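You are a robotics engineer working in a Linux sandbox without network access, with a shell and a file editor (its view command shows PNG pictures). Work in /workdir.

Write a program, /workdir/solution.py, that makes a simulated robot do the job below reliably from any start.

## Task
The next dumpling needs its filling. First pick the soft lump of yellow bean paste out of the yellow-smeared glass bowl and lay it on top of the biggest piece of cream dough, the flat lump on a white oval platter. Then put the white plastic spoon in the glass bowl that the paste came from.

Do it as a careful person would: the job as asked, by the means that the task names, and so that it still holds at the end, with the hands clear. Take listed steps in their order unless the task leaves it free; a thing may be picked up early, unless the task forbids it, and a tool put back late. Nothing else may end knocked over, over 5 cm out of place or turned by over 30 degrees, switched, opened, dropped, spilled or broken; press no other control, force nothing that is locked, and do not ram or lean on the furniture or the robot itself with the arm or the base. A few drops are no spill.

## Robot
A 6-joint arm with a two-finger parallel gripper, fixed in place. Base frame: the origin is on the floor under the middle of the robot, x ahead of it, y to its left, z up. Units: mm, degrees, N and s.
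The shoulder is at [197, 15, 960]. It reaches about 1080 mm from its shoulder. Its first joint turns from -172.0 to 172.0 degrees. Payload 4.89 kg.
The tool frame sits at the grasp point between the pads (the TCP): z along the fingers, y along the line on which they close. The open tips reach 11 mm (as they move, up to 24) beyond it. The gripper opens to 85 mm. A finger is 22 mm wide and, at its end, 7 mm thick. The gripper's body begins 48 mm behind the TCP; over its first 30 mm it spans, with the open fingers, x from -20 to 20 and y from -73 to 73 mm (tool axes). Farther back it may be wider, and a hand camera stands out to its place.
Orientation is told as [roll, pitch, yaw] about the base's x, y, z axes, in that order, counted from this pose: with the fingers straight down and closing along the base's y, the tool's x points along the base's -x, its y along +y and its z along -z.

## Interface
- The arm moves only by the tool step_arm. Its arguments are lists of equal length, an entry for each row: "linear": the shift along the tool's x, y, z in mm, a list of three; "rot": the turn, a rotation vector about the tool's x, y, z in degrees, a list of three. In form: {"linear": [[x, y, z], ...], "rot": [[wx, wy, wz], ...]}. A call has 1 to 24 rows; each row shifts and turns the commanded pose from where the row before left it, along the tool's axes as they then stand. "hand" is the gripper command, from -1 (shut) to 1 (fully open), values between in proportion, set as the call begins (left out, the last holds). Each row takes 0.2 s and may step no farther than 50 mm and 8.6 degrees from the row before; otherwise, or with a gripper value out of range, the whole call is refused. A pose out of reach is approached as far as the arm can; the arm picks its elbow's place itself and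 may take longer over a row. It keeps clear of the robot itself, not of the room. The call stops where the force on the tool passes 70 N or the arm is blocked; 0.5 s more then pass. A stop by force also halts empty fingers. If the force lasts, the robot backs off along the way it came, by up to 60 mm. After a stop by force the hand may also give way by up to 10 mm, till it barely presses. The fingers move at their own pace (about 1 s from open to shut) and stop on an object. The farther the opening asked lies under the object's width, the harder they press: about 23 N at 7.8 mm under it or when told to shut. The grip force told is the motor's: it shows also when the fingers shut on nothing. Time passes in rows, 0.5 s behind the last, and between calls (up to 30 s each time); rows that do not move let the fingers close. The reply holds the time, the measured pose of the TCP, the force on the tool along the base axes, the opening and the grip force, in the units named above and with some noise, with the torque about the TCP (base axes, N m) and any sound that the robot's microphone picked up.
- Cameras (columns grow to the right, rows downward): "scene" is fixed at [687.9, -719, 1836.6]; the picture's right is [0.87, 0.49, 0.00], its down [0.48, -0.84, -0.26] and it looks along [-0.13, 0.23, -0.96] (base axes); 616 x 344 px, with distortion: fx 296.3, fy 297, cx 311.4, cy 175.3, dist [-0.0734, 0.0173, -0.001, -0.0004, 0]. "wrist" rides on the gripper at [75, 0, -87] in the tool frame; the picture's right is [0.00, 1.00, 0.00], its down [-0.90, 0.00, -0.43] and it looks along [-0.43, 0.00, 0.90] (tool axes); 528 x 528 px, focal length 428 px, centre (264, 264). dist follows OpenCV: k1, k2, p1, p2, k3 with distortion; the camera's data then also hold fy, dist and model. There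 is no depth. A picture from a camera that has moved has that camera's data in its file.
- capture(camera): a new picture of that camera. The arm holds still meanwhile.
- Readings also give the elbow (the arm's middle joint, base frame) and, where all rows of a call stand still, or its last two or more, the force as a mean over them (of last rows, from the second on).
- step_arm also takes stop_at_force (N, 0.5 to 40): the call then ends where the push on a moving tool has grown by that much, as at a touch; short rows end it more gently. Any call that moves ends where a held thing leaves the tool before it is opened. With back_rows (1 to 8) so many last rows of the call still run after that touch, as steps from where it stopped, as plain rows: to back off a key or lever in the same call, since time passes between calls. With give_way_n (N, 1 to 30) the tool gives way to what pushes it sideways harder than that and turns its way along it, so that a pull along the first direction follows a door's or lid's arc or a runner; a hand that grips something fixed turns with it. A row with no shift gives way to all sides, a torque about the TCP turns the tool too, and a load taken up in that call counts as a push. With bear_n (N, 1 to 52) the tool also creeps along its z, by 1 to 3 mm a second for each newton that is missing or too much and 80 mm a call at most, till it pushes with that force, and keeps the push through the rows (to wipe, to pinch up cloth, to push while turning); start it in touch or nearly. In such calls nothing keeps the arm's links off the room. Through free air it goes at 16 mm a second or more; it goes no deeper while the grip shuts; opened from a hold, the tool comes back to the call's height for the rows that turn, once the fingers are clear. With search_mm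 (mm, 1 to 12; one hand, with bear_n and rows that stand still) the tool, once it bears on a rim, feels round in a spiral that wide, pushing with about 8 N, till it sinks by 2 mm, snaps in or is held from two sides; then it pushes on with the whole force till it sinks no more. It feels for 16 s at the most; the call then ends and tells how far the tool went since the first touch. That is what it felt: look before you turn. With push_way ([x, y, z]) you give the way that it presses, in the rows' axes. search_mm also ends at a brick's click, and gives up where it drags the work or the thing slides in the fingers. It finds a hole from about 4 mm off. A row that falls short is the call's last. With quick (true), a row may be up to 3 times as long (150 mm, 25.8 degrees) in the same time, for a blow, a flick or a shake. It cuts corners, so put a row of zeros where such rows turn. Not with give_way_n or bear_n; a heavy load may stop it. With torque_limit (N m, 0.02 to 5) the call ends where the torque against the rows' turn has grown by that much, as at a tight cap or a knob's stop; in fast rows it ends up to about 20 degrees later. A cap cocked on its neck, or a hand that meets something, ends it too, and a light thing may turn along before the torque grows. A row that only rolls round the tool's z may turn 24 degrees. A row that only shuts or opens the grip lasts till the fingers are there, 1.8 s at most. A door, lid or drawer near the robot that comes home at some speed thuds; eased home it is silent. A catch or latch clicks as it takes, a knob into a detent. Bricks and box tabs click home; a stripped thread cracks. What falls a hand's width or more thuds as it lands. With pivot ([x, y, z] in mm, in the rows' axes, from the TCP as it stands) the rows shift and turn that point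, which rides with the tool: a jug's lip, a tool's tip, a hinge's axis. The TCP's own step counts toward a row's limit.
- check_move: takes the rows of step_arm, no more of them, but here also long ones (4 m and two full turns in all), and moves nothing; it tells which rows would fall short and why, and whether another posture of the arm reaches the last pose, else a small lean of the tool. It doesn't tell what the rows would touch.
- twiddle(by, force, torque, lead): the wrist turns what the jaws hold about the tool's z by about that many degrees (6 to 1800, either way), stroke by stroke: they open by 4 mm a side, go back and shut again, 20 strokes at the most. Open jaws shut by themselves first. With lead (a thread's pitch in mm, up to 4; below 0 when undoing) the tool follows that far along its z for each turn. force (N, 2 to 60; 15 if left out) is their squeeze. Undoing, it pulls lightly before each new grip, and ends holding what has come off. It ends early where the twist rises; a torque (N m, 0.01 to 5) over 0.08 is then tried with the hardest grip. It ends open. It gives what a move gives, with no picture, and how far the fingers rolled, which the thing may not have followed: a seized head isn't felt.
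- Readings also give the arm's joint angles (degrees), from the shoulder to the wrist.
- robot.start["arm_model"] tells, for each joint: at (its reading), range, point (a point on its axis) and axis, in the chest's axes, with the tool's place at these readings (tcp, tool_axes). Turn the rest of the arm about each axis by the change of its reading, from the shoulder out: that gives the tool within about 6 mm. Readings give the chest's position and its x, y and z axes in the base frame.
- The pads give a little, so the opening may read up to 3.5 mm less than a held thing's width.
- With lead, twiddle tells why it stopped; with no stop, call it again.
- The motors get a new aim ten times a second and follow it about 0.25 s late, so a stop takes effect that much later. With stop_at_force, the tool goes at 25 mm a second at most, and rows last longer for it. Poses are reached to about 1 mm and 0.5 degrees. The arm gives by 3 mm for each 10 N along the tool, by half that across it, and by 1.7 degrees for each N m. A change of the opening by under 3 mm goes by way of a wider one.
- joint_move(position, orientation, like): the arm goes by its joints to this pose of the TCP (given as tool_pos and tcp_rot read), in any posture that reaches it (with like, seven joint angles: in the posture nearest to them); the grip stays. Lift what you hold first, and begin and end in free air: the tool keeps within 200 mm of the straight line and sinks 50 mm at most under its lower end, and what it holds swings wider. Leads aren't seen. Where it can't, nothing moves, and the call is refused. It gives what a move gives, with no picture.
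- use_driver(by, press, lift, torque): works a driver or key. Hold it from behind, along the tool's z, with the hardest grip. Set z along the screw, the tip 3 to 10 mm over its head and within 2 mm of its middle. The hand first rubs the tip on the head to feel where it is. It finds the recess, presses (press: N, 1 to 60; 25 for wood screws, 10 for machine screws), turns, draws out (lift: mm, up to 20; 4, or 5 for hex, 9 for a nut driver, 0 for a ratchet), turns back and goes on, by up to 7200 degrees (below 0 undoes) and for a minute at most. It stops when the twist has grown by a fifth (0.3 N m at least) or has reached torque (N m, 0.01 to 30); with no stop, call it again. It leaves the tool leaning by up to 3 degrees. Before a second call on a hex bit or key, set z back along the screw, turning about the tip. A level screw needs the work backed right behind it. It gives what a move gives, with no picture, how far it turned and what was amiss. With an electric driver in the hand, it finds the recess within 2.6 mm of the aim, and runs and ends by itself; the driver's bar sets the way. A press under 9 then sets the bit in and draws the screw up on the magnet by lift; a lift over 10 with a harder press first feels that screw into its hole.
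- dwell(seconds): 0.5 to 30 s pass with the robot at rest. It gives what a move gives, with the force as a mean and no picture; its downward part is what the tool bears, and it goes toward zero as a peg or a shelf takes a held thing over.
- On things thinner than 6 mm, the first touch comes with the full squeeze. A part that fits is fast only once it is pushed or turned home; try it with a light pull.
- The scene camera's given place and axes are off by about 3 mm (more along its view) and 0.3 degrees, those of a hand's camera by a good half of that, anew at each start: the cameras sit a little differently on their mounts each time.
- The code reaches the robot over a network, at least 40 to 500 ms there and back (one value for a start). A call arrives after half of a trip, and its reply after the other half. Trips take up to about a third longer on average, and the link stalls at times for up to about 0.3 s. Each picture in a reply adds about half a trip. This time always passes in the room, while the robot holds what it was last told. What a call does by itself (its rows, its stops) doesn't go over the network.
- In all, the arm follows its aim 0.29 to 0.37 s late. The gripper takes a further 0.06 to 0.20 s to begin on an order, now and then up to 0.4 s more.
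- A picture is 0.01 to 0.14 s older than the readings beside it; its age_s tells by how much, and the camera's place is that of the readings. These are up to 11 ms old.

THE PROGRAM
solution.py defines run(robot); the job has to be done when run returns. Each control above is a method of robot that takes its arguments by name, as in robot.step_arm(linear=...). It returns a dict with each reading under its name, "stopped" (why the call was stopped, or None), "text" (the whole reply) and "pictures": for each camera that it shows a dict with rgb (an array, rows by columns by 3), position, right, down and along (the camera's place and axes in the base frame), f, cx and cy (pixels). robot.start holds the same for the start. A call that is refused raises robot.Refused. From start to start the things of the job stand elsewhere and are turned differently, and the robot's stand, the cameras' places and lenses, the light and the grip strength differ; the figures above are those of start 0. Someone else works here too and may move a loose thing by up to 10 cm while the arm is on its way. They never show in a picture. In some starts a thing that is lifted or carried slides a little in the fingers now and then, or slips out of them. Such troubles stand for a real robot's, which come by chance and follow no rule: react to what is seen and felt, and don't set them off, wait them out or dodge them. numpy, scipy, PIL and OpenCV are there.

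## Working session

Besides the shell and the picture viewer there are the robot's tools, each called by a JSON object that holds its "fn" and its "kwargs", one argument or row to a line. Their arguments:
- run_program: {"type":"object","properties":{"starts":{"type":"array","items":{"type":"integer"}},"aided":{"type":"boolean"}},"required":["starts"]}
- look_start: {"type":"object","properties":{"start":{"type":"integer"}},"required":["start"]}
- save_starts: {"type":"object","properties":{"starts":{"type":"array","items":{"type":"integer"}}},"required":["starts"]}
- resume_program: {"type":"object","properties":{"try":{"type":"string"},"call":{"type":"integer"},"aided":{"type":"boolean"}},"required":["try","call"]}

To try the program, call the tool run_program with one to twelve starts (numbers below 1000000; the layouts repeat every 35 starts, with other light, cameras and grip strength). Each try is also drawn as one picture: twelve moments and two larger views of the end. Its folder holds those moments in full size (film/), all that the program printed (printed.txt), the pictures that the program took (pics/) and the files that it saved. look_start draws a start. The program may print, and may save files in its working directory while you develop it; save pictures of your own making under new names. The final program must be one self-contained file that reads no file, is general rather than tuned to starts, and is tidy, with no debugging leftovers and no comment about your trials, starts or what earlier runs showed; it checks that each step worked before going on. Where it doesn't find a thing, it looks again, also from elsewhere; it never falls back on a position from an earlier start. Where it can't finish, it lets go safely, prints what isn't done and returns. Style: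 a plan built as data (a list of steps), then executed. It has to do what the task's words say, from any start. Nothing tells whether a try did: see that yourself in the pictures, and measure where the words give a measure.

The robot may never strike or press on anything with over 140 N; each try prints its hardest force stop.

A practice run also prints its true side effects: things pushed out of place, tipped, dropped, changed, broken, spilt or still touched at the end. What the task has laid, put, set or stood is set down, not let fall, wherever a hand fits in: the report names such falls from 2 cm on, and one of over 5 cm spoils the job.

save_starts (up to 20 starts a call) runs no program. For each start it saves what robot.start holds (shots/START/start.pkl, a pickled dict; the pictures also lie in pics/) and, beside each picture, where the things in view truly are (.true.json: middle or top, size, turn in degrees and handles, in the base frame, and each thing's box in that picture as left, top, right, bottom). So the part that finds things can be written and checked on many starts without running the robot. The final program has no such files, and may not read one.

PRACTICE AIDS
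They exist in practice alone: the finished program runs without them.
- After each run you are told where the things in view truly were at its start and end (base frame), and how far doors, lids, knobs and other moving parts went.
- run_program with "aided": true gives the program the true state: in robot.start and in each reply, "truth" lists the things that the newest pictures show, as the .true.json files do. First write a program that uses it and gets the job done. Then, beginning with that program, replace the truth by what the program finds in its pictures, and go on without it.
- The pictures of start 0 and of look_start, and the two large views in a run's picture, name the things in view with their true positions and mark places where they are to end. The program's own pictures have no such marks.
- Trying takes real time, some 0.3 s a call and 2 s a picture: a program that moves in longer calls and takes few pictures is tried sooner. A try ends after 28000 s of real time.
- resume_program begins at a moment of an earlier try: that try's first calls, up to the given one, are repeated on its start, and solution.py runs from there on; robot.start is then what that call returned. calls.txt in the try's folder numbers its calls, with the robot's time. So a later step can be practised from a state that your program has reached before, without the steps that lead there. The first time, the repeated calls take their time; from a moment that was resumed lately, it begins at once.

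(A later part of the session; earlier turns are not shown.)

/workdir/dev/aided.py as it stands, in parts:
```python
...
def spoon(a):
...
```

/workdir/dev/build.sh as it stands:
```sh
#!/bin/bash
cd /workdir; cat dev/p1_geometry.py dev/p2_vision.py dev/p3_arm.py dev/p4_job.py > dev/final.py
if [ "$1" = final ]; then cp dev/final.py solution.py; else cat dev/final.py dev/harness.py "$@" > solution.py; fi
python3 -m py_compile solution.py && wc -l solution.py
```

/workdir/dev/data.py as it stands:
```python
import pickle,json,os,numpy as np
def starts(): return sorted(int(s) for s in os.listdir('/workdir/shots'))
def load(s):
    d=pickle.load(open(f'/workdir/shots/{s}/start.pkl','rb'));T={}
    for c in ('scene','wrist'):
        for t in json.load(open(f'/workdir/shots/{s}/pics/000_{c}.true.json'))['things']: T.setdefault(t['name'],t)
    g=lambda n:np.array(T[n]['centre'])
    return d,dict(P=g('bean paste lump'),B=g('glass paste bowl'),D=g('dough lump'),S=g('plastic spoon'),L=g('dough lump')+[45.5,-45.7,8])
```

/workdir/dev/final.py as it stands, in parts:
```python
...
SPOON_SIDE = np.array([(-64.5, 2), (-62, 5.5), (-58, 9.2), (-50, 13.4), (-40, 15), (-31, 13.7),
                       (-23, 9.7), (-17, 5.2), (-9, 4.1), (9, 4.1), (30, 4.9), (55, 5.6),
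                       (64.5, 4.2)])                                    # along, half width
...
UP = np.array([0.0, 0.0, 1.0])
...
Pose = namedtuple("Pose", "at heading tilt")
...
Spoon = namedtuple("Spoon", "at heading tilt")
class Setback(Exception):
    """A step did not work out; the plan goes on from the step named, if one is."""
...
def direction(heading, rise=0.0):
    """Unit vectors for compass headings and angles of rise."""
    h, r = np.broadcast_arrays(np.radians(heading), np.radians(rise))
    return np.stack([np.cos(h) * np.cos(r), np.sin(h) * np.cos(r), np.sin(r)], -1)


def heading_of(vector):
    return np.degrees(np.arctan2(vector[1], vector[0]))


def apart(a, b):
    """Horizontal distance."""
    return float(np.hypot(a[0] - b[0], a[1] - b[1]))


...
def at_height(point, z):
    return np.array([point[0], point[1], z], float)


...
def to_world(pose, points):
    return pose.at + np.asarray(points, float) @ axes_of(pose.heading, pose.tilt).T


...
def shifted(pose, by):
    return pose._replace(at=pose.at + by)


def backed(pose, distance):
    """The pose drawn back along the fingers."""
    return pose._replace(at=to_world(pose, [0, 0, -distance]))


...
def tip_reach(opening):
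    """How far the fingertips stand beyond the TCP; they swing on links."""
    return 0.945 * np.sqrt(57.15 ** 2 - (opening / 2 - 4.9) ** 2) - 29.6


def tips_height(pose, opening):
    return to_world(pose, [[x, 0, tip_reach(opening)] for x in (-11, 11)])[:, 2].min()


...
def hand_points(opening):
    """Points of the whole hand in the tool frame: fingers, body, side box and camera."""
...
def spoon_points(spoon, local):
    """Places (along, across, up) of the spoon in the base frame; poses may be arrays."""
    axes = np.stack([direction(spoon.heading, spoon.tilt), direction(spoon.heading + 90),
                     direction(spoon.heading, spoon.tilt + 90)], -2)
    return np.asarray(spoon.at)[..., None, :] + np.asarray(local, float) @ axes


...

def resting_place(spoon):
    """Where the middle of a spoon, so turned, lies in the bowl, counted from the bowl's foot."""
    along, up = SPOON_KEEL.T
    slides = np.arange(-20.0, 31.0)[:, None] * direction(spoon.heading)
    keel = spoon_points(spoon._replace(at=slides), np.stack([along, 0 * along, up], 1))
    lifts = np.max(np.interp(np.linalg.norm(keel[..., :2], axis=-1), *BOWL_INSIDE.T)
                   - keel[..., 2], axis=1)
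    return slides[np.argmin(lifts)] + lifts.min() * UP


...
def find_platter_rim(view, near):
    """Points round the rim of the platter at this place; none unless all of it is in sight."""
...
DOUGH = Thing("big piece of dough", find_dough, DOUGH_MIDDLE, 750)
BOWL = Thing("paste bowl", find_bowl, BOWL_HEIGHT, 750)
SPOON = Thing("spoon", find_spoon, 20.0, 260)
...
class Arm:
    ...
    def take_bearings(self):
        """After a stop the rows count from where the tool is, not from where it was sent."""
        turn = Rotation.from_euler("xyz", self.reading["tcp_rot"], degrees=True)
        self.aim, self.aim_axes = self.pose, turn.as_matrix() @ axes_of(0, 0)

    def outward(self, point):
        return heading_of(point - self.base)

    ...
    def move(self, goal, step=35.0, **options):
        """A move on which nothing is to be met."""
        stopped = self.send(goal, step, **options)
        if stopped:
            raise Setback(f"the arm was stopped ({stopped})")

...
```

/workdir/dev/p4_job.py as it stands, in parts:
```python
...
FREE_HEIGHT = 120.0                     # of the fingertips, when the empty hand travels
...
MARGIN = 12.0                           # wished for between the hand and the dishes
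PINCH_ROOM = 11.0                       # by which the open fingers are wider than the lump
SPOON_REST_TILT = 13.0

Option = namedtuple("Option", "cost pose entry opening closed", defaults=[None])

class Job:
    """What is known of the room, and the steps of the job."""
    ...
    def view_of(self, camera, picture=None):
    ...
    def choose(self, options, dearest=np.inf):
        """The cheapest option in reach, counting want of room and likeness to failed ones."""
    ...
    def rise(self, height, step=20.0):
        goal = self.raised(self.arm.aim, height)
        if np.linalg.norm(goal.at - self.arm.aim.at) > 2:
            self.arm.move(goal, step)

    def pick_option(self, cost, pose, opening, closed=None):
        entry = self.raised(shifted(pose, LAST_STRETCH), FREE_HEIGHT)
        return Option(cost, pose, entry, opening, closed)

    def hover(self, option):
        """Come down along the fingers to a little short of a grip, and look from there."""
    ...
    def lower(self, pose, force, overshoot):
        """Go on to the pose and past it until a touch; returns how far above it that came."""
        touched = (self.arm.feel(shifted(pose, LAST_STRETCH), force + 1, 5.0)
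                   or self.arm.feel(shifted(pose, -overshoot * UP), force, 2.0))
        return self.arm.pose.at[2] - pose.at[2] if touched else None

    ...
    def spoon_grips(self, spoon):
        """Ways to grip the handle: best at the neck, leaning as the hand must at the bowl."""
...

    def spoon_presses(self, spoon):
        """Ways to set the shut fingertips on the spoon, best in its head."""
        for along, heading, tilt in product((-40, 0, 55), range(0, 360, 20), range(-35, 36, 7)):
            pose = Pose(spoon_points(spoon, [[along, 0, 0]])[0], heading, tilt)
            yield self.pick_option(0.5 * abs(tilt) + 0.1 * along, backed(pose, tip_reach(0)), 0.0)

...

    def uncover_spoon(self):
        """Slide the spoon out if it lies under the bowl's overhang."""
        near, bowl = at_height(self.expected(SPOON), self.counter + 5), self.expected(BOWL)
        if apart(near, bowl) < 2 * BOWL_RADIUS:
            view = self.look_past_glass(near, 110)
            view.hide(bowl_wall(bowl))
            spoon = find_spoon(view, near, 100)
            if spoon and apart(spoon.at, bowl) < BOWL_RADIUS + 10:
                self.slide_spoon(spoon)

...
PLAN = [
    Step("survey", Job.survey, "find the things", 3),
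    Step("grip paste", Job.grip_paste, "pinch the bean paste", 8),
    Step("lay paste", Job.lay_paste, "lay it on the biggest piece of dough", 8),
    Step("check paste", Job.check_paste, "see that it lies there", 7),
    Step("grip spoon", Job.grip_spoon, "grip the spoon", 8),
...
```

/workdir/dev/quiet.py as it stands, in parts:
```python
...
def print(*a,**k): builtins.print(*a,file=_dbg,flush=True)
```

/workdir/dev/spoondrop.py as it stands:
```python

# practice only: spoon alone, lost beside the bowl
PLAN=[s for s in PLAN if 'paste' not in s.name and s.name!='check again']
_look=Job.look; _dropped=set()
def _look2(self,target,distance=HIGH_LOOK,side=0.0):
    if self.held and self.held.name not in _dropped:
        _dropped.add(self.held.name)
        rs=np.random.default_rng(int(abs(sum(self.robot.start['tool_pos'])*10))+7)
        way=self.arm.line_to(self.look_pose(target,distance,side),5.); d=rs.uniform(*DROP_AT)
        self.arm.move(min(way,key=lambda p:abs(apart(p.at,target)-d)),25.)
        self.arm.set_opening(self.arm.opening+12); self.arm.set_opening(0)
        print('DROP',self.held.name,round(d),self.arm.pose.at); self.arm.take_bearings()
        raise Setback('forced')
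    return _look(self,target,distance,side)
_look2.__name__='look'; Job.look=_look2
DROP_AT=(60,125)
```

```bash
cd /workdir; sed -n '/DROP spoon/,$p' runs/046_start14/debug.txt | grep -v "find_rims\|spot (\|look/move\|PIC" | cut -c1-170 | head -40; for s in 20 10 8 2; do echo == $s; sed -n '/DROP spoon/,$p' runs/046_start$s/debug.txt | grep "TRUE\|choose\|bear_n\|lower [-0-9N]\|PRINT" | cut -c1-170 | head -30; done
```

```text
PRINT DROP spoon 61 [ 682.6 -505.   932. ]
PRINT put spoon: forced
PRINT put spoon: the spoon is not in the hand
23 t=63.2 grip_spoon/rise/move/send 3 {} [682.4, -505.0, 942.3] [0.1, 2.2, -35.6] w 0.0 30.0 F [0.4, 0.7, -0.6]  
      TRUE plastic spoon [671.0, -537.0, 835.0] 168.0 27
       fit_spoon (1, (array([ 806.4, -403.9,  815.9]), 156.6, 9.7), 0.46)
       fit_spoon (1, (array([ 674.1, -545.8,  809. ]), -18.9, 2.3), 0.8)
       fit_spoon (1, (array([ 674.1, -541.9,  813.3]), -14.2, 9.5), 0.8)
       fit_spoon (2, (array([ 669.3, -538.3,  834.2]), -12.8, 26.8), 0.79)
       choose (3.0, (array([ 664.1, -537.1,  849.2]), -12.8, 26.8), 28, None, 'counter', 797.5)
33 t=79.7 grip_spoon/hover/set_opening 1 {'hand': -0.34} [712.4, -481.1, 1010.3] [0.1, 4.7, -41.3] w 27.9 0.1 F [0.8, -0.7, 0.5]  
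34 t=82.3 grip_spoon/hover/move/send 9 {} [623.7, -525.3, 945.5] [-0.2, -26.9, -12.6] w 27.9 0.1 F [-0.4, 1.0, -0.4]  
35 t=85.3 grip_spoon/hover/feel/send 11 {'stop_at_force': 4.0} [643.9, -531.6, 907.5] [-0.2, -26.9, -12.6] w 27.9 0.0 F [0.7, 0.1, -0.2]  
       fit_spoon (1, (array([ 670.7, -538.5,  833.7]), -12.0, 28.2), 0.79)
37 t=89.2 grip_spoon/lower/feel/send 13 {'stop_at_force': 3.5} [667.4, -538.0, 861.9] [-0.2, -26.9, -12.6] w 27.9 0.1 F [-0.1, 0.2, -0.2]  
38 t=92.6 grip_spoon/lower/feel/send 13 {'stop_at_force': 2.5} [666.8, -537.7, 840.9] [-0.2, -26.9, -12.6] w 27.9 0.1 F [0.1, 0.8, 0.4]  
       lower None
39 t=94.0 grip_spoon/move/send 3 {} [666.6, -538.0, 842.8] [-0.2, -26.9, -12.6] w 27.9 0.0 F [-1.2, 0.0, -1.4]  
40 t=95.6 grip_spoon/set_opening 1 {'hand': -1.0} [666.6, -538.0, 842.8] [-0.2, -26.9, -12.6] w 10.8 37.2 F [0.0, 0.6, 0.6]  
41 t=97.4 lift_spoon/move/send 5 {} [667.4, -538.5, 857.1] [-0.2, -26.9, -12.6] w 10.8 36.5 F [0.1, 0.0, 0.0]  
42 t=99.4 lift_spoon/rise/move/send 6 {} [638.2, -531.1, 919.4] [-0.2, -26.9, -12.6] w 10.8 36.6 F [0.2, -0.7, -0.3]  
      TRUE plastic spoon [655.0, -556.0, 930.0] 137.0 5
       fit_spoon (1, (array([ 654.9, -558.4,  928.8]), -43.0, -2.1), 0.81)
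       choose (5.3, (array([ 645.8, -546.7,  839.1]), -43.0, 10.0), 22.0, None, 'counter', 797.5)
45 t=104.7 put_spoon/move/send 5 {} [645.8, -546.7, 900.9] [0.2, -10.2, -43.0] w 10.8 36.8 F [-0.7, -0.3, 0.2]  
46 t=107.9 put_spoon/lower/feel/send 12 {'stop_at_force': 2.5} [647.6, -546.8, 853.0] [0.2, -10.2, -43.0] w 10.8 37.1 F [0.3, 0.2, -0.4]  
47 t=110.3 put_spoon/lower/feel/send 16 {'stop_at_force': 1.5} [646.9, -547.9, 840.8] [0.2, -10.2, -43.0] w 10.8 37.0 F [-1.2, 1.2, 0.6] stopped in row 9: the force on th
       lower 1.7170255003734383
48 t=111.5 put_spoon/release/set_opening 1 {'hand': -0.48} [647.0, -547.9, 840.9] [0.2, -10.2, -43.0] w 22.0 0.1 F [0.3, 0.2, 0.3]  
49 t=114.1 put_spoon/release/rise/move/send 9 {} [632.9, -534.5, 943.2] [-0.3, -10.3, -42.9] w 22.0 0.1 F [-0.3, -0.1, -0.6]  
      TRUE plastic spoon [648.0, -549.0, 832.0] 137.0 15
       fit_spoon (1, (array([ 647.7, -550.9,  833. ]), -43.6, 6.3), 0.87)
PRINT Done: the paste lies on the dough and the spoon in the paste bowl.
== 20
PRINT DROP spoon 89 [ 712.8 -541.8  936.8]
PRINT put spoon: forced
PRINT put spoon: the spoon is not in the hand
      TRUE plastic spoon [710.0, -565.0, 805.0] -179.0 177
       choose (19.5, (array([ 769.9, -554.4,  822.8]), 260.0, 28.0), 0.0, None, 'counter', 800.5)
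       lower 4.254645094306056
32 t=87.7 grip_spoon/uncover_spoon/slide_spoon/move/send 14 {'bear_n': 3.0} [784.2, -508.2, 826.2] [0.4, -28.4, -100.3] w 0.2 34.1 F [-1.2, -5.6, 9.9]  
       choose (19.5, (array([ 769.8, -552.5,  826.9]), 260.0, 28.0), 0.0, None, 'counter', 800.5)
       lower -0.5526654006142735
58 t=141.6 grip_spoon/slide_spoon/move/send 13 {'bear_n': 3.0} [795.3, -510.4, 826.4] [0.1, -28.5, -100.2] w 0.2 34.2 F [-1.9, -4.9, 10.6]  
PRINT grip spoon: the spoon lay too near a dish to be gripped
       choose (16.0, (array([ 767.1, -549.8,  836.8]), 260.0, 21.0), 0.0, None, 'counter', 800.5)
       lower -10.719646660305102
69 t=171.6 grip_spoon/uncover_spoon/slide_spoon/move/send 13 {'bear_n': 3.0} [793.5, -505.0, 826.0] [-0.1, -21.2, -99.9] w 0.2 34.3 F [-2.0, -3.0, 6.7]  
       choose (19.5, (array([ 769.4, -553.1,  827.7]), 260.0, 28.0), 0.0, None, 'counter', 800.5)
       lower -1.1653651380846668
92 t=223.1 grip_spoon/slide_spoon/move/send 13 {'bear_n': 3.0} [796.4, -509.6, 826.2] [0.2, -28.5, -100.4] w 0.2 34.2 F [-3.5, -4.6, 8.7]  
PRINT grip spoon: the spoon lay too near a dish to be gripped
       choose (19.5, (array([ 770.1, -548.1,  837.3]), 240.0, 28.0), 0.0, None, 'counter', 800.5)
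       lower -10.955626781221326
103 t=255.8 grip_spoon/uncover_spoon/slide_spoon/move/send 13 {'bear_n': 3.0} [731.5, -510.0, 826.2] [0.1, -27.9, -120.4] w 0.2 34.2 F [2.1, -2.8, 4.1]  
PRINT grip spoon: the two views of the spoon disagree
       choose (19.5, (array([ 766.4, -548.6,  836.2]), 260.0, 28.0), 0.0, None, 'counter', 800.5)
       lower -10.000603746883144
124 t=302.8 grip_spoon/uncover_spoon/slide_spoon/move/send 13 {'bear_n': 3.0} [803.5, -514.4, 826.4] [-0.2, -28.5, -100.1] w 0.2 33.8 F [-4.1, -3.5, 9.6]  
       choose (19.5, (array([ 769.5, -553.5,  828.6]), 260.0, 28.0), 0.0, None, 'counter', 800.5)
       lower -2.3820792040232845
150 t=354.4 grip_spoon/slide_spoon/move/send 13 {'bear_n': 3.0} [794.1, -511.1, 826.4] [0.2, -28.5, -99.8] w 0.2 34.5 F [-3.0, -5.1, 10.0]  
PRINT grip spoon: the spoon lay too near a dish to be gripped
       choose (19.5, (array([ 769. , -556.4,  824.4]), 260.0, 28.0), 0.0, None, 'counter', 800.5)
== 10
PRINT DROP spoon 94 [ 639.7 -469.4  930.6]
PRINT put spoon: forced
PRINT put spoon: the spoon is not in the hand
      TRUE plastic spoon [645.0, -458.0, 812.0] 128.0 168
       choose (-4.0, (array([ 620.2, -427.3,  829.5]), 60.0, 0.0), 0.0, None, 'counter', 797.5)
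       lower 4.805046630156312
37 t=90.8 grip_spoon/slide_spoon/move/send 13 {'bear_n': 3.0} [593.3, -381.2, 824.6] [0.4, -0.1, 60.1] w 0.0 30.6 F [-0.9, 0.1, 0.1]  
PRINT grip spoon: the spoon lay too near a dish to be gripped
      TRUE bean paste lump [678.0, -488.0, 807.0] None None
      TRUE plastic spoon [634.0, -450.0, 805.0] 118.0 177
       choose (-4.0, (array([ 613. , -413.5,  832.2]), 40.0, 0.0), 0.0, None, 'counter', 797.5)
       lower 0.008586955270175167
54 t=128.6 grip_spoon/slide_spoon/move/send 13 {'bear_n': 3.0} [586.6, -366.1, 823.9] [-0.2, -0.1, 39.8] w 0.0 30.1 F [1.6, -1.2, 4.6]  
PRINT grip spoon: the spoon lay too near a dish to be gripped
       choose (-4.0, (array([ 613.2, -413.8,  832.6]), 40.0, 0.0), 0.0, None, 'counter', 797.5)
       lower -0.07539241097163085
71 t=164.0 grip_spoon/slide_spoon/move/send 13 {'bear_n': 3.0} [588.0, -367.0, 823.8] [-0.1, 0.1, 40.1] w 0.0 30.4 F [2.0, -1.3, 4.6]  
PRINT grip spoon: the spoon lay too near a dish to be gripped
       choose (-4.0, (array([ 613.4, -413. ,  834.1]), 40.0, 0.0), 0.0, None, 'counter', 797.5)
       lower -1.5179170192262745
88 t=201.5 grip_spoon/slide_spoon/move/send 13 {'bear_n': 3.0} [587.1, -365.0, 824.1] [-0.1, -0.1, 40.0] w 0.0 30.5 F [0.3, -1.9, 4.2]  
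PRINT grip spoon: the spoon lay too near a dish to be gripped
       choose (-4.0, (array([ 613.2, -413.9,  829.5]), 40.0, 0.0), 0.0, None, 'counter', 797.5)
       lower 3.048029716821361
105 t=238.8 grip_spoon/slide_spoon/move/send 13 {'bear_n': 3.0} [586.3, -366.6, 823.8] [-0.3, -0.1, 39.7] w 0.0 30.4 F [1.0, -1.9, 3.3]  
PRINT grip spoon: the spoon lay too near a dish to be gripped
       choose (-4.0, (array([ 613.8, -415.6,  834.1]), 40.0, 0.0), 0.0, None, 'counter', 797.5)
       lower -1.6210599273233584
122 t=276.7 grip_spoon/slide_spoon/move/send 13 {'bear_n': 3.0} [586.7, -369.1, 824.0] [-0.3, 0.1, 40.3] w 0.0 30.8 F [1.4, -2.8, 4.8]  
PRINT grip spoon: the spoon lay too near a dish to be gripped
== 8
PRINT DROP spoon 98 [ 672.9 -587.4  935.2]
PRINT put spoon: forced
PRINT put spoon: the spoon is not in the hand
      TRUE plastic spoon [683.0, -589.0, 802.0] 123.0 6
       choose (-4.0, (array([ 662.2, -555.6,  833.3]), 40.0, 0.0), 0.0, None, 'counter', 798.5)
       lower -3.5953669229597836
37 t=89.4 grip_spoon/slide_spoon/move/send 14 {'bear_n': 3.0} [647.8, -502.8, 825.9] [-0.1, 0.1, 40.2] w 0.1 19.2 F [-1.2, 0.6, 3.0]  
PRINT grip spoon: the spoon lay too near a dish to be gripped
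      TRUE plastic spoon [689.0, -543.0, 802.0] 153.0 6
       choose (3.0, (array([ 692.6, -545.4,  820.4]), -26.6, -2.9), 28, None, 'counter', 798.5)
       lower 3.781622172003381
      TRUE plastic spoon [622.0, -683.0, 918.0] 129.0 2
       choose (7.4, (array([ 621.3, -678. ,  854.3]), -50.4, 14.0), 22.0, None, 'counter', 798.5)
       lower 0.5727184767380322
      TRUE plastic spoon [624.0, -681.0, 831.0] 130.0 13
PRINT Done: the paste lies on the dough and the spoon in the paste bowl.
== 2
PRINT DROP spoon 94 [ 727.7 -628.6  929.9]
PRINT put spoon: forced
PRINT put spoon: the spoon is not in the hand
      TRUE plastic spoon [784.0, -618.0, 802.0] 166.0 6
       choose (-0.5, (array([ 745.6, -603.5,  836. ]), 280.0, 7.0), 0.0, None, 'counter', 794.5)
       lower -6.427228772409308
39 t=94.5 grip_spoon/slide_spoon/move/send 13 {'bear_n': 3.0} [760.0, -551.8, 825.1] [0.0, -7.4, -79.9] w 0.0 23.0 F [-0.7, -2.2, 4.3]  
PRINT grip spoon: the spoon lay too near a dish to be gripped
      TRUE plastic spoon [785.0, -612.0, 802.0] 167.0 6
       choose (-0.5, (array([ 747.2, -600.8,  830.3]), 280.0, 7.0), 0.0, None, 'counter', 794.5)
       lower -0.6920436731052177
54 t=126.0 grip_spoon/slide_spoon/move/send 13 {'bear_n': 3.0} [761.1, -548.7, 825.0] [-0.1, -6.9, -80.1] w 0.0 23.5 F [-1.3, -1.8, 5.3]  
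PRINT grip spoon: the spoon lay too near a dish to be gripped
      TRUE plastic spoon [788.0, -601.0, 802.0] 167.0 6
       choose (47.0, (array([ 819.3, -609. ,  815.3]), -12.6, 17.5), 28, None, 'counter', 794.5)
       lower 10.595649003976291
      TRUE plastic spoon [675.0, -691.0, 911.0] 132.0 7
       choose (18.2, (array([ 719. , -741.5,  861.4]), -48.4, 34.0), 22.0, None, 'counter', 794.5)
       lower 3.0178297411144968
      TRUE plastic spoon [704.0, -724.0, 831.0] 132.0 10
PRINT Done: the paste lies on the dough and the spoon in the paste bowl.
```

```bash
cd /workdir; grep -H "held thing left" runs/*/debug.txt | grep -v "PRINT\|set_opening" | cut -c1-170; ls runs | wc -l; ls -d runs/0{13,14,16,24,25,26}_*| wc -l
```

```text
runs/016_start24/debug.txt:116 t=234.8 put_spoon/locate/look/move/send 8 {} [564.9, -660.7, 938.3] [0.1, 5.1, -50.7] w 0.0 15.9 F [0.4, -0.2, 0.1] stopped in row 8: the h
runs/027_start26/debug.txt:109 t=184.1 put_spoon/move/send 5 {} [599.8, -693.1, 921.2] [-0.3, -16.8, -52.4] w 0.1 28.6 F [0.7, 0.5, -0.2] stopped in row 5: the held thing
runs/040_start30/debug.txt:173 t=353.2 lift_spoon/move/send 5 {} [720.7, -334.5, 846.8] [-0.1, -0.9, -35.9] w 0.0 22.2 F [-0.9, -0.1, 0.2] stopped in row 4: the held thin
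runs/045_start10/debug.txt:149 t=267.1 lift_spoon/rise/move/send 7 {} [628.9, -416.2, 919.5] [0.0, -19.2, -86.7] w 0.1 30.8 F [-0.1, -0.6, 0.3] stopped in row 7: the held
99
38
```

```bash
cd /workdir; python3 - <<'E'
def sub(path, a, b):
    s=open(path).read(); assert s.count(a)==1,(path,a,s.count(a)); open(path,'w').write(s.replace(a,b))
p='dev/p4_job.py'
s=open(p).read()
i,j=s.index('    def spoon_presses'),s.index('    def uncover_spoon')
s=s[:i]+'''    def sweeps(self, spoon):
        """Ways to set the shut fingertips down beside an end of the spoon and sweep it aside."""
        dishes, hand = self.dishes(), hand_points(0)
        for along, side, turn, tilt in product((-52, -40, 40, 55), (1, -1), range(-180, 180, 30),
                                               range(-35, 36, 7)):
            across = side * direction(spoon.heading + 90)
            end = at_height(spoon_points(spoon, [[along, 0, 0]])[0], self.counter)
            pose = Pose(end, spoon.heading + turn, tilt)
            pose = backed(pose, tip_reach(0))
            pose = shifted(pose, (self.counter - tips_height(pose, 0)) * UP)
            tips = to_world(pose, hand)
            lead = np.max((tips[tips[:, 2] < self.counter + 10] - end) @ across)
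            pose = shifted(pose, -(lead + np.interp(along, *SPOON_SIDE.T) + 4) * across)
            room = dishes.query(to_world(shifted(pose, SWEEP * across), hand))[0].min()
            if room > MARGIN / 2:
                gain = dishes.query(end + SWEEP * across + 50 * UP)[0]
                yield self.pick_option(0.5 * abs(tilt) - gain, pose, 0.0)

    def sweep_spoon(self, spoon):
        """Push the spoon away from the dish that keeps the hand from it."""
        option = self.choose(self.sweeps(spoon))
        across = direction(spoon.heading + 90)
        push = np.copysign(SWEEP, (spoon.at - to_world(option.pose, [0, 0, tip_reach(0)])) @ across)
        self.hover(option)
        self.lower(option.pose, 2.0, 6)
        self.arm.move(shifted(self.arm.aim, push * across), 5.0, bear_n=1.5)
        self.arm.take_bearings()
        self.places[SPOON] = spoon.at + 0.5 * push * across
        self.rise(FREE_HEIGHT)

'''+s[j:]
s=s.replace('slide_spoon','sweep_spoon').replace('"""Slide the spoon out if','"""Sweep the spoon out if').replace('SPOON_REST_TILT = 13.0\n','SPOON_REST_TILT = 13.0\nSWEEP = 50.0                            # by which a hemmed-in spoon is pushed aside\n')
open(p,'w').write(s)
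sub('dev/spoondrop.py',"PLAN=[s for s in PLAN if 'paste' not in s.name and s.name!='check again']\n","")
sub('dev/spoondrop.py',"if self.held and self.held.name","if self.held is SPOON and self.held.name")
sub('dev/spoondrop.py',"(60,125)","(75,120)")
E
dev/build.sh dev/spoondrop.py; cat > /tmp/t32.py <<'E'
import sys,pickle,numpy as np,cv2,time
sys.path.insert(0,'/workdir/dev')
from final import *
from data import load
np.set_printoptions(precision=1,suppress=True,linewidth=200)
class R: pass
for n,cases in ((20,[(710,-565,1),(696,-563,-54),(728,-537,-52)]),(10,[(634,-450,-62),(644,-456,-64),(659,-449,-66)]),(2,[(784,-618,-14)]),(8,[(683,-589,-57)])):
  d,T=load(n); r=R(); r.start=d; j=Job(r); j.places={BOWL:at_height(T['B'],864),DOUGH:T['D']}
  sc=j.view_of('scene',d['pictures']['scene']); j.other_dishes=find_platter_rim(sc,at_height(T['D'],836))
  for x,y,h in cases:
    t=time.time(); sp=Spoon(np.array([x,y,805.]),h,-2)
    try:
        o=j.choose(j.sweeps(sp)); tip=to_world(o.pose,[0,0,tip_reach(0)]); print(n,'r=%.0f'%apart(sp.at,T['B']),round(o.cost),o.pose,'tip r=%.0f'%apart(tip,T['B']),'local',(tip-sp.at)@direction(h),(tip-sp.at)@direction(h+90),'%.1fs'%(time.time()-t))
    except Setback as e: print(n,x,y,e)
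E
python3 /tmp/t32.py
```

```text
1170 solution.py
20 r=69 0 Pose(at=array([ 771.5, -538.5,  826.1]), heading=61, tilt=-35) tip r=118 local 54.966495486050256 13.350000000000009 5.1s
20 r=64 -35 Pose(at=array([ 639.5, -525. ,  826.1]), heading=96, tilt=-35) tip r=87 local -51.96832300499298 -30.31589194287239 5.1s
20 r=102 -34 Pose(at=array([ 671.9, -508.5,  826.1]), heading=-82, tilt=14) tip r=107 local -51.968323004992925 -29.599461003627813 5.6s
10 r=107 -32 Pose(at=array([ 635.9, -390.1,  824.2]), heading=-122, tilt=0) tip r=161 local -51.96832300499297 29.79294610829549 5.1s
10 r=108 -28 Pose(at=array([ 648. , -396.2,  824.2]), heading=-124, tilt=0) tip r=160 local -51.968323004993 29.79294610829555 4.6s
10 r=123 -60 Pose(at=array([ 670.1, -504.2,  826.5]), heading=-156, tilt=28) tip r=90 local 54.96649548605027 -23.69415810744993 3.7s
2 r=132 -103 Pose(at=array([ 827.2, -643.1,  826.1]), heading=-74, tilt=35) tip r=147 local 54.966495486050256 -25.95630108473864 3.2s
8 r=107 -38 Pose(at=array([ 630.1, -558.4,  825.4]), heading=-87, tilt=7) tip r=112 local -51.968323004992975 -29.161593099562783 4.3s
```

```bash
cd /workdir; python3 - <<'E'
def sub(path, a, b):
    s=open(path).read(); assert s.count(a)==1,(path,a,s.count(a)); open(path,'w').write(s.replace(a,b))
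sub('dev/p1_geometry.py','''def resting_place(spoon):''','''def swept(spoon, along, push):
    """Where a lying spoon gets to when it is pushed at one end; it turns about the other half."""
    end, pivot = spoon_points(spoon, [[along, 0, 0], [-0.6 * along, 0, 0]])
    heading = heading_of(np.sign(along) * (end + push - pivot))
    return spoon._replace(at=pivot + 0.6 * along * direction(heading), heading=heading)


def resting_place(spoon):''')
p='dev/p4_job.py'
s=open(p).read()
i,j=s.index('    def sweeps'),s.index('    def uncover_spoon')
s=s[:i]+'''    def sweeps(self, spoon):
        """Ways to set the shut fingertips down beside an end of the spoon and push it aside."""
        dishes, hand = self.dishes(), hand_points(0)
        for along, side in product((-52, 55), (1, -1)):
            across = side * direction(spoon.heading + 90)
            end = at_height(spoon_points(spoon, [[along, 0, 0]])[0], self.counter)
            linkage = spoon_points(swept(spoon, along, SWEEP * across), [[40, -35, 55], [40, 35, 55]])
            gain = min(dishes.query(linkage)[0].min(), 50)
            for turn, tilt in product(range(0, 360, 30), range(-35, 36, 7)):
                pose = backed(Pose(end, spoon.heading + turn, tilt), tip_reach(0))
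                pose = shifted(pose, (self.counter - tips_height(pose, 0)) * UP)
                points = to_world(pose, hand) - end
                lead = np.max(points[points[:, 2] < 10] @ across)
                pose = shifted(pose, -(lead + np.interp(along, *SPOON_SIDE.T) + 4) * across)
                finish = to_world(shifted(pose, SWEEP * across), hand)
                if np.isinf(dishes.query(finish, distance_upper_bound=MARGIN / 2)[0]).all():
                    option = self.pick_option(0.3 * abs(tilt) - 2 * gain, pose, 0.0)
                    yield option._replace(push=SWEEP * across)

    def sweep_spoon(self, spoon):
        """Push the spoon away from the dish that keeps the hand from it."""
        option = self.choose(self.sweeps(spoon))
        self.hover(option)
        self.lower(option.pose, 2.0, 6)
        self.places[SPOON] = spoon.at + option.push / 3
        self.arm.move(shifted(self.arm.aim, option.push), 5.0, bear_n=1.5)
        self.arm.take_bearings()
        self.rise(FREE_HEIGHT)

'''+s[j:]
s=s.replace('"cost pose entry opening closed", defaults=[None])','"cost pose entry opening closed push", defaults=[None, None])')
open(p,'w').write(s)
E
dev/build.sh dev/spoondrop.py; cat > /tmp/t32.py <<'E'
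import sys,pickle,numpy as np,cv2,time
sys.path.insert(0,'/workdir/dev')
from final import *
from data import load
np.set_printoptions(precision=1,suppress=True,linewidth=200)
class R: pass
rs=np.random.default_rng(1)
for n in (20,10,2,8,14,25,15,7):
  d,T=load(n); r=R(); r.start=d; j=Job(r); j.places={BOWL:at_height(T['B'],864),DOUGH:T['D']}
  sc=j.view_of('scene',d['pictures']['scene']); j.other_dishes=find_platter_rim(sc,at_height(T['D'],836))
  for k in range(4):
    way=heading_of(T['S']-T['B'])+rs.normal(0,12); rr=rs.uniform(65,125)
    sp=Spoon(at_height(T['B']+rr*direction(way),805.),j.arm.outward(T['B'])+rs.normal(0,25),-2); out=[]; t=time.time()
    for it in range(4):
      try:
        if apart(sp.at,T['B'])<94.5 and it==0: raise Setback('')
        o=j.choose(j.spoon_grips(sp),dearest=65); out.append('GRIP %.0f'%o.cost); break
      except Setback: pass
      try:
        o=j.choose(j.sweeps(sp)); tip=to_world(o.pose,[0,0,tip_reach(0)]); al=(tip-sp.at)@direction(sp.heading)
        sp=swept(sp,55 if al>0 else -52,o.push*0.92); out.append('sweep %.0f t%d ->r%.0f'%(al,o.pose.tilt,apart(sp.at,T['B'])))
      except Setback as e: out.append('NO WAY'); break
    print(n,'r=%.0f'%rr,out,'%.0fs'%(time.time()-t),flush=True)
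E
python3 /tmp/t32.py
```

```text
1176 solution.py
20 r=122 ['sweep 55 t-28 ->r138', 'GRIP 3'] 4s
20 r=84 ['NO WAY'] 1s
20 r=90 ['sweep -52 t35 ->r104', 'sweep -52 t0 ->r115', 'GRIP 21'] 4s
20 r=110 ['sweep 55 t-35 ->r126', 'GRIP 53'] 6s
10 r=112 ['sweep 55 t-35 ->r128', 'GRIP 47'] 5s
10 r=73 ['sweep -52 t-14 ->r58', 'NO WAY'] 2s
10 r=81 ['sweep -52 t35 ->r66', 'sweep 55 t-21 ->r51', 'NO WAY'] 6s
10 r=94 ['sweep 55 t-14 ->r108', 'GRIP 25'] 1s
2 r=108 ['sweep -52 t-28 ->r94', 'NO WAY'] 1s
2 r=75 ['sweep -52 t28 ->r59', 'NO WAY'] 1s
2 r=102 ['sweep -52 t0 ->r92', 'sweep -52 t0 ->r78', 'sweep -52 t35 ->r92', 'sweep -52 t0 ->r78'] 6s
2 r=120 ['sweep -52 t0 ->r105', 'sweep 55 t35 ->r121', 'GRIP 57'] 6s
8 r=93 ['sweep -52 t35 ->r107', 'sweep -52 t0 ->r93', 'sweep -52 t35 ->r107', 'sweep -52 t0 ->r93'] 8s
8 r=116 ['sweep -52 t0 ->r102', 'sweep -52 t21 ->r116', 'sweep -52 t0 ->r102', 'sweep -52 t21 ->r116'] 11s
8 r=115 ['sweep -52 t0 ->r129', 'GRIP 17'] 2s
8 r=110 ['sweep -52 t0 ->r121', 'GRIP 17'] 2s
14 r=106 ['sweep 55 t-35 ->r122', 'GRIP 47'] 5s
14 r=113 ['sweep -52 t0 ->r98', 'sweep 55 t-35 ->r111', 'GRIP 35'] 9s
14 r=116 ['sweep -52 t-7 ->r102', 'GRIP 47'] 5s
14 r=93 ['sweep -52 t-28 ->r107', 'sweep -52 t-7 ->r93', 'sweep -52 t21 ->r107', 'sweep -52 t-7 ->r93'] 14s
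25 r=104 ['sweep -52 t7 ->r92', 'sweep -52 t7 ->r104', 'sweep -52 t7 ->r92', 'sweep -52 t7 ->r104'] 8s
25 r=82 ['sweep -52 t-7 ->r67', 'NO WAY'] 3s
25 r=113 ['GRIP 9'] 0s
25 r=94 ['sweep -52 t0 ->r80', 'sweep -52 t35 ->r94', 'sweep -52 t0 ->r80', 'sweep -52 t35 ->r94'] 8s
15 r=100 ['sweep -52 t-14 ->r85', 'sweep 55 t7 ->r70', 'NO WAY'] 10s
15 r=120 ['GRIP 9'] 0s
15 r=105 ['sweep 55 t-35 ->r120', 'GRIP 37'] 6s
15 r=78 ['sweep -52 t0 ->r66', 'sweep -52 t21 ->r51', 'NO WAY'] 8s
7 r=115 ['sweep -52 t0 ->r102', 'sweep -52 t7 ->r115', 'sweep -52 t0 ->r102', 'sweep -52 t7 ->r115'] 18s
7 r=84 ['sweep -52 t35 ->r99', 'sweep -52 t0 ->r110', 'sweep -52 t0 ->r99', 'sweep -52 t0 ->r110'] 16s
7 r=89 ['sweep -52 t0 ->r74', 'sweep -52 t35 ->r59', 'sweep 55 t-35 ->r43', 'NO WAY'] 19s
7 r=90 ['sweep -52 t0 ->r92', 'sweep -52 t0 ->r90', 'sweep -52 t0 ->r92', 'sweep -52 t0 ->r90'] 19s
```

```bash
cd /workdir; python3 - <<'E'
p='dev/p1_geometry.py'
s=open(p).read()
i,j=s.index('def swept'),s.index('def resting_place')
open(p,'w').write(s[:i]+s[j:])
p='dev/p4_job.py'
s=open(p).read()
i,j=s.index('    def sweeps'),s.index('    def uncover_spoon')
s=s[:i]+'''    def hooks(self, spoon):
        """Ways to hook the edge of the shut, leaning fingertips into or behind an end of it."""
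        dishes, hand = self.dishes(), hand_points(0)
        for along, way, tilt in product((-42, 55), range(0, 360, 15), (-35, -28, -21, 21, 28, 35)):
            pull = DRAG * direction(way)
            edge = spoon_points(spoon, [[along, 0, -4]])[0] - 8 * direction(way)
            pose = Pose(np.zeros(3), way + 180 * (tilt > 0), tilt)
            pose = shifted(pose, edge - to_world(pose, [np.copysign(11, tilt), 0, tip_reach(0)]))
            finish = to_world(shifted(pose, pull), hand)
            if np.isinf(dishes.query(finish, distance_upper_bound=MARGIN / 2)[0]).all():
                gain = dishes.query(edge + pull + 50 * UP)[0]
                cost = (along > 0) * (20 + 60 * abs(direction(way) @ direction(spoon.heading)))
                yield self.pick_option(cost - gain, pose, 0.0)._replace(pull=pull)

    def drag_spoon(self, spoon):
        """Drag the spoon away from the dish that keeps the hand from it."""
        option = self.choose(self.hooks(spoon))
        self.hover(option)
        self.lower(option.pose, 2.0, 20)
        self.places[SPOON] = spoon.at + option.pull / 2
        self.arm.move(shifted(self.arm.aim, option.pull), 5.0, bear_n=2.0)
        self.arm.take_bearings()
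        self.rise(FREE_HEIGHT)

'''+s[j:]
s=s.replace('closed push"','closed pull"').replace('sweep_spoon','drag_spoon').replace('"""Sweep the spoon out if','"""Drag the spoon out if')
s=s.replace('SWEEP = 50.0                            # by which a hemmed-in spoon is pushed aside','DRAG = 65.0                             # by which a hemmed-in spoon is drawn into the open')
open(p,'w').write(s)
E
dev/build.sh dev/spoondrop.py; python3 - <<'E'
s=open('/tmp/t32.py').read()
i,j=s.index("        o=j.choose(j.sweeps"),s.index("      except Setback as e")
s=s[:i]+'''        o=j.choose(j.hooks(sp)); tip=to_world(o.pose,[0,0,tip_reach(0)]); al=55 if (tip-sp.at)@direction(sp.heading)>0 else -42
        P,Q=spoon_points(sp,[[al,0,0],[-42 if al>0 else 55,0,0]])
        for _ in range(20): P=P+o.pull*0.8/20; Q=P+97*(Q-P)/np.linalg.norm(Q-P)
        h=heading_of((P-Q)*np.sign(al)); sp=Spoon(P-al*direction(h),h,-2); out.append('drag %.0f t%d way %.0f ->r%.0f'%(al,o.pose.tilt,heading_of(o.pull),apart(sp.at,T['B'])))
'''+s[j:]
open('/tmp/t32.py','w').write(s)
E
python3 /tmp/t32.py
```

```text
1164 solution.py
20 r=122 ['drag -42 t21 way 150 ->r143', 'GRIP 9'] 3s
20 r=84 ['NO WAY'] 2s
20 r=90 ['drag -42 t-35 way 90 ->r124', 'GRIP 21'] 3s
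20 r=110 ['drag -42 t28 way 135 ->r137', 'GRIP 13'] 3s
10 r=112 ['drag -42 t28 way 135 ->r128', 'GRIP 39'] 6s
10 r=73 ['drag -42 t-35 way 90 ->r114', 'GRIP 21'] 4s
10 r=81 ['NO WAY'] 2s
10 r=94 ['drag 55 t-21 way 45 ->r127', 'GRIP 9'] 2s
2 r=108 ['drag -42 t-35 way 75 ->r138', 'GRIP 11'] 1s
2 r=75 ['NO WAY'] 1s
2 r=102 ['drag -42 t21 way 105 ->r152', 'GRIP 3'] 2s
2 r=120 ['drag -42 t21 way 105 ->r163', 'GRIP 3'] 3s
8 r=93 ['drag -42 t-35 way 90 ->r127', 'GRIP 21'] 2s
8 r=116 ['drag -42 t21 way 150 ->r134', 'GRIP 15'] 3s
8 r=115 ['drag -42 t21 way 135 ->r138', 'GRIP 13'] 2s
8 r=110 ['drag -42 t21 way 135 ->r136', 'GRIP 9'] 3s
14 r=106 ['drag -42 t28 way 120 ->r134', 'GRIP 19'] 3s
14 r=113 ['drag -42 t35 way 135 ->r127', 'drag -42 t21 way 150 ->r149', 'GRIP 3'] 6s
14 r=116 ['drag -42 t28 way 120 ->r142', 'GRIP 15'] 3s
14 r=93 ['drag -42 t-35 way 105 ->r127', 'GRIP 21'] 1s
25 r=104 ['drag -42 t21 way 150 ->r130', 'GRIP 3'] 2s
25 r=82 ['drag -42 t-35 way 90 ->r123', 'GRIP 13'] 1s
25 r=113 ['GRIP 9'] 0s
25 r=94 ['drag -42 t21 way 120 ->r134', 'GRIP 3'] 1s
15 r=100 ['drag -42 t-35 way 90 ->r133', 'GRIP 21'] 3s
15 r=120 ['GRIP 9'] 0s
15 r=105 ['drag -42 t-35 way 90 ->r136', 'GRIP 19'] 3s
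15 r=78 ['drag -42 t35 way 105 ->r123', 'GRIP 7'] 1s
7 r=115 ['drag -42 t21 way 150 ->r141', 'GRIP 3'] 3s
7 r=84 ['drag -42 t-35 way 90 ->r119', 'drag -42 t21 way 150 ->r147', 'GRIP 3'] 5s
7 r=89 ['drag -42 t28 way 105 ->r131', 'GRIP 5'] 1s
7 r=90 ['drag -42 t28 way 135 ->r116', 'GRIP 13'] 1s
```

```bash
cd /workdir; python3 - <<'E'
def sub(path, a, b):
    s=open(path).read(); assert s.count(a)==1,(path,a,s.count(a)); open(path,'w').write(s.replace(a,b))
p='dev/p4_job.py'
sub(p,'''        for along, way, tilt in product((-42, 55), range(0, 360, 15), (-35, -28, -21, 21, 28, 35)):
''','''        for along, way, tilt in product((-42, 55), range(0, 360, 15), (-42, -32, -22, 22, 32, 42)):
''')
sub(p,"(cost - gain, pose, 0.0)","(cost + 0.3 * abs(tilt) - gain, pose, 0.0)")
sub(p,'''                yield self.pick_option(cost + 0.3 * abs(tilt) - gain, pose, 0.0)._replace(pull=pull)''','''                option = self.pick_option(cost + 0.3 * abs(tilt) - gain, pose, 0.0)
                yield option._replace(pull=pull)''')
E
dev/build.sh dev/spoondrop.py; python3 /tmp/t32.py | grep -c GRIP
```

```text
1165 solution.py
29
```

{"fn": "run_program", "kwargs": {
  "starts": [20,10,25,15,7,2],
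  "aided": true
}}

```text
start 20: the program ran to its end; ended at 202 s after 95 calls; force stops 0; side effects: none; picture: runs/047_start20/film.png
truly, at the start (base frame, mm): bean paste lump middle [706.0, -525.0, 805.0]; dough lump middle [712.0, -242.0, 810.0]; plastic spoon middle [824.0, -263.0, 823.0], turned -174.0 degrees; glass paste bowl middle [670.0, -621.0, 832.0], turned -136.0 degrees; dough piece middle [741.0, -245.0, 811.0]; dough piece middle [749.0, -263.0, 811.0]; oval platter middle [758.0, -288.0, 818.0], turned -151.0 degrees
truly, at the end (base frame, mm): bean paste lump middle [697.0, -232.0, 818.0]; dough lump middle [712.0, -242.0, 810.0]; plastic spoon middle [680.0, -628.0, 831.0], turned 135.0 degrees; glass paste bowl middle [671.0, -621.0, 832.0], turned -136.0 degrees; dough piece middle [741.0, -245.0, 811.0]; dough piece middle [748.0, -263.0, 811.0]; oval platter middle [758.0, -288.0, 818.0], turned -151.0 degrees; untied leaf parcel middle [806.0, -345.0, 810.0]; untied leaf parcel middle [775.0, -375.0, 811.0]; rice bowl middle [1013.0, -417.0, 826.0], turned -135.0 degrees; glass oil bowl middle [956.0, -544.0, 832.0], turned -135.0 degrees
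truly, parts that move: top island drawer unit drawer slides from 0 (shut) to 475 (open) mm: 0 at the start, 0 to 0 on the way, 0 at the end
lay paste: the bean paste is not in the hand
DROP spoon 95 [ 715.4 -539.7  933.7]
put spoon: forced
put spoon: the spoon is not in the hand
grip spoon: the arm fell short of its aim
Done: the paste lies on the dough and the spoon in the paste bowl.

start 10: the program ran to its end; ended at 208 s after 106 calls; force stops 0; side effects: none; picture: runs/047_start10/film.png
truly, at the start (base frame, mm): bean paste lump middle [671.0, -489.0, 805.0]; dough lump middle [677.0, -207.0, 810.0]; plastic spoon middle [788.0, -227.0, 823.0], turned -174.0 degrees; glass paste bowl middle [575.0, -539.0, 832.0], turned 18.0 degrees; leaf shred middle [512.0, -388.0, 801.0]; leaf shred middle [518.0, -397.0, 801.0]
truly, at the end (base frame, mm): bean paste lump middle [679.0, -206.0, 821.0]; dough lump middle [677.0, -207.0, 810.0]; plastic spoon middle [582.0, -544.0, 831.0], turned 134.0 degrees; glass paste bowl middle [575.0, -539.0, 832.0], turned 18.0 degrees; dough piece middle [706.0, -209.0, 811.0]; dough piece middle [714.0, -228.0, 811.0]; oval platter middle [723.0, -252.0, 818.0], turned -150.0 degrees; untied leaf parcel middle [771.0, -309.0, 810.0]; untied leaf parcel middle [739.0, -339.0, 811.0]; rice bowl middle [978.0, -381.0, 826.0], turned -135.0 degrees; tied leaf parcel middle [1029.0, -147.0, 813.0]; glass oil bowl middle [921.0, -508.0, 832.0], turned -135.0 degrees
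truly, parts that move: top island drawer unit drawer slides from 0 (shut) to 475 (open) mm: 0 at the start, 0 to 0 on the way, 0 at the end
DROP spoon 98 [ 640.2 -464.3  935.4]
put spoon: forced
put spoon: the spoon is not in the hand
put spoon: the arm was stopped (stopped in row 14: the held thing left the tool; the commanded pose is now the measured one)
put spoon: the spoon is not in the hand
Done: the paste lies on the dough and the spoon in the paste bowl.

start 25: the program ran to its end; ended at 190 s after 95 calls; force stops 0; side effects: none; picture: runs/047_start25/film.png
truly, at the start (base frame, mm): bean paste lump middle [741.0, -560.0, 805.0]; dough lump middle [748.0, -277.0, 810.0]; plastic spoon middle [859.0, -298.0, 823.0], turned -174.0 degrees; glass paste bowl middle [726.0, -695.0, 832.0], turned 82.0 degrees; dough piece middle [776.0, -280.0, 811.0]; dough piece middle [784.0, -298.0, 811.0]; oval platter middle [793.0, -323.0, 818.0], turned -150.0 degrees
truly, at the end (base frame, mm): bean paste lump middle [744.0, -276.0, 821.0]; dough lump middle [748.0, -277.0, 810.0]; plastic spoon middle [732.0, -700.0, 831.0], turned 133.0 degrees; glass paste bowl middle [726.0, -695.0, 832.0], turned 82.0 degrees; dough piece middle [776.0, -280.0, 811.0]; dough piece middle [784.0, -298.0, 811.0]; oval platter middle [793.0, -323.0, 818.0], turned -150.0 degrees; untied leaf parcel middle [842.0, -380.0, 810.0]; untied leaf parcel middle [810.0, -410.0, 811.0]; leaf shred middle [583.0, -459.0, 801.0]; leaf shred middle [588.0, -468.0, 801.0]; rice bowl middle [1049.0, -452.0, 826.0], turned -135.0 degrees; tied leaf parcel middle [1089.0, -185.0, 810.0]; tied leaf parcel middle [1099.0, -218.0, 813.0]; leaf tie middle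 [1119.0, -260.0, 817.0]; glass oil bowl middle [992.0, -579.0, 832.0], turned -135.0 degrees
truly, parts that move: top island drawer unit drawer slides from 0 (shut) to 475 (open) mm: 0 at the start, 0 to 0 on the way, 0 at the end
DROP spoon 117 [ 752.4 -581.4  935.6]
put spoon: forced
put spoon: the spoon is not in the hand
grip spoon: the spoon lay too near a dish to be gripped
Done: the paste lies on the dough and the spoon in the paste bowl.

start 15: the program ran to its end; ended at 235 s after 101 calls; force stops 0; side effects: none; picture: runs/047_start15/film.png
truly, at the start (base frame, mm): bean paste lump middle [741.0, -489.0, 805.0]; dough lump middle [748.0, -207.0, 810.0]; plastic spoon middle [859.0, -227.0, 823.0], turned -174.0 degrees; glass paste bowl middle [677.0, -602.0, 832.0], turned 70.0 degrees; dinner plate middle [368.0, -749.0, 812.0], turned -135.0 degrees; tongs middle [205.0, -891.0, 815.0], turned -43.0 degrees; leaf shred middle [583.0, -388.0, 801.0]; leaf shred middle [588.0, -397.0, 801.0]
truly, at the end (base frame, mm): bean paste lump middle [745.0, -207.0, 821.0]; dough lump middle [748.0, -207.0, 810.0]; plastic spoon middle [685.0, -609.0, 831.0], turned 136.0 degrees; glass paste bowl middle [677.0, -602.0, 832.0], turned 71.0 degrees; dough piece middle [776.0, -209.0, 811.0]; dough piece middle [784.0, -228.0, 811.0]; oval platter middle [793.0, -252.0, 818.0], turned -150.0 degrees; untied leaf parcel middle [842.0, -309.0, 810.0]; untied leaf parcel middle [810.0, -339.0, 811.0]; rice bowl middle [1049.0, -381.0, 826.0], turned -135.0 degrees; glass oil bowl middle [992.0, -508.0, 832.0], turned -135.0 degrees
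DROP spoon 106 [ 730.  -512.   935.1]
put spoon: forced
put spoon: the spoon is not in the hand
grip spoon: the spoon lay too near a dish to be gripped
Done: the paste lies on the dough and the spoon in the paste bowl.

start 7: the program ran to its end; ended at 159 s after 87 calls; force stops 0; side effects: none; picture: runs/047_start7/film.png
truly, at the start (base frame, mm): bean paste lump middle [671.0, -489.0, 805.0]; dough lump middle [677.0, -207.0, 810.0]; plastic spoon middle [788.0, -227.0, 823.0], turned -174.0 degrees; glass paste bowl middle [598.0, -593.0, 832.0], turned -141.0 degrees
truly, at the end (base frame, mm): bean paste lump middle [674.0, -207.0, 821.0]; dough lump middle [677.0, -207.0, 810.0]; plastic spoon middle [536.0, -564.0, 832.0], turned 129.0 degrees; glass paste bowl middle [528.0, -554.0, 832.0], turned -143.0 degrees; dough piece middle [706.0, -209.0, 811.0]; dough piece middle [714.0, -228.0, 811.0]; oval platter middle [723.0, -252.0, 818.0], turned -151.0 degrees; untied leaf parcel middle [771.0, -309.0, 810.0]; untied leaf parcel middle [739.0, -339.0, 811.0]; leaf shred middle [518.0, -397.0, 801.0]; rice bowl middle [978.0, -381.0, 826.0], turned -135.0 degrees; tied leaf parcel middle [1018.0, -115.0, 810.0]; top island drawer unit drawer middle [691.0, -460.0, 684.0], slid to 0.0 (shut 0.0, open 475.0); glass oil bowl middle [921.0, -508.0, 832.0], turned -135.0 degrees
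truly, parts that move: top island drawer unit drawer slides from 0 (shut) to 475 (open) mm: 0 at the start, 0 to 0 on the way, 0 at the end; second island drawer unit drawer slides from 0 (shut) to 475 (open) mm: 0 at the start, 0 to 0 on the way, 0 at the end; third island drawer unit drawer slides from 0 (shut) to 475 (open) mm: 0 at the start, 0 to 0 on the way, 0 at the end
DROP spoon 92 [ 596.  -491.7  934.1]
put spoon: forced
put spoon: the spoon is not in the hand
Done: the paste lies on the dough and the spoon in the paste bowl.

start 2: the program ran to its end; ended at 166 s after 83 calls; force stops 0; side effects: none; picture: runs/047_start2/film.png
truly, at the start (base frame, mm): bean paste lump middle [777.0, -524.0, 805.0]; dough lump middle [783.0, -242.0, 810.0]; plastic spoon middle [894.0, -263.0, 823.0], turned -174.0 degrees; glass paste bowl middle [697.0, -717.0, 832.0], turned -106.0 degrees
truly, at the end (base frame, mm): bean paste lump middle [780.0, -240.0, 821.0]; dough lump middle [783.0, -242.0, 810.0]; plastic spoon middle [700.0, -716.0, 830.0], turned 131.0 degrees; glass paste bowl middle [697.0, -716.0, 832.0], turned -106.0 degrees; dough piece middle [812.0, -245.0, 811.0]; dough piece middle [820.0, -263.0, 811.0]; oval platter middle [829.0, -287.0, 818.0], turned -150.0 degrees; untied leaf parcel middle [877.0, -345.0, 810.0]; untied leaf parcel middle [845.0, -374.0, 811.0]; rice bowl middle [1084.0, -417.0, 826.0], turned -135.0 degrees; tied leaf parcel middle [1125.0, -150.0, 810.0]; tied leaf parcel middle [1135.0, -182.0, 813.0]; leaf tie middle [1154.0, -225.0, 817.0]; glass oil bowl middle [1027.0, -544.0, 832.0], turned -135.0 degrees
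truly, parts that move: top island drawer unit drawer slides from 0 (shut) to 475 (open) mm: 0 at the start, 0 to 0 on the way, 0 at the end
DROP spoon 99 [ 729.6 -624.1  938.4]
put spoon: forced
put spoon: the spoon is not in the hand
Done: the paste lies on the dough and the spoon in the paste bowl.
```

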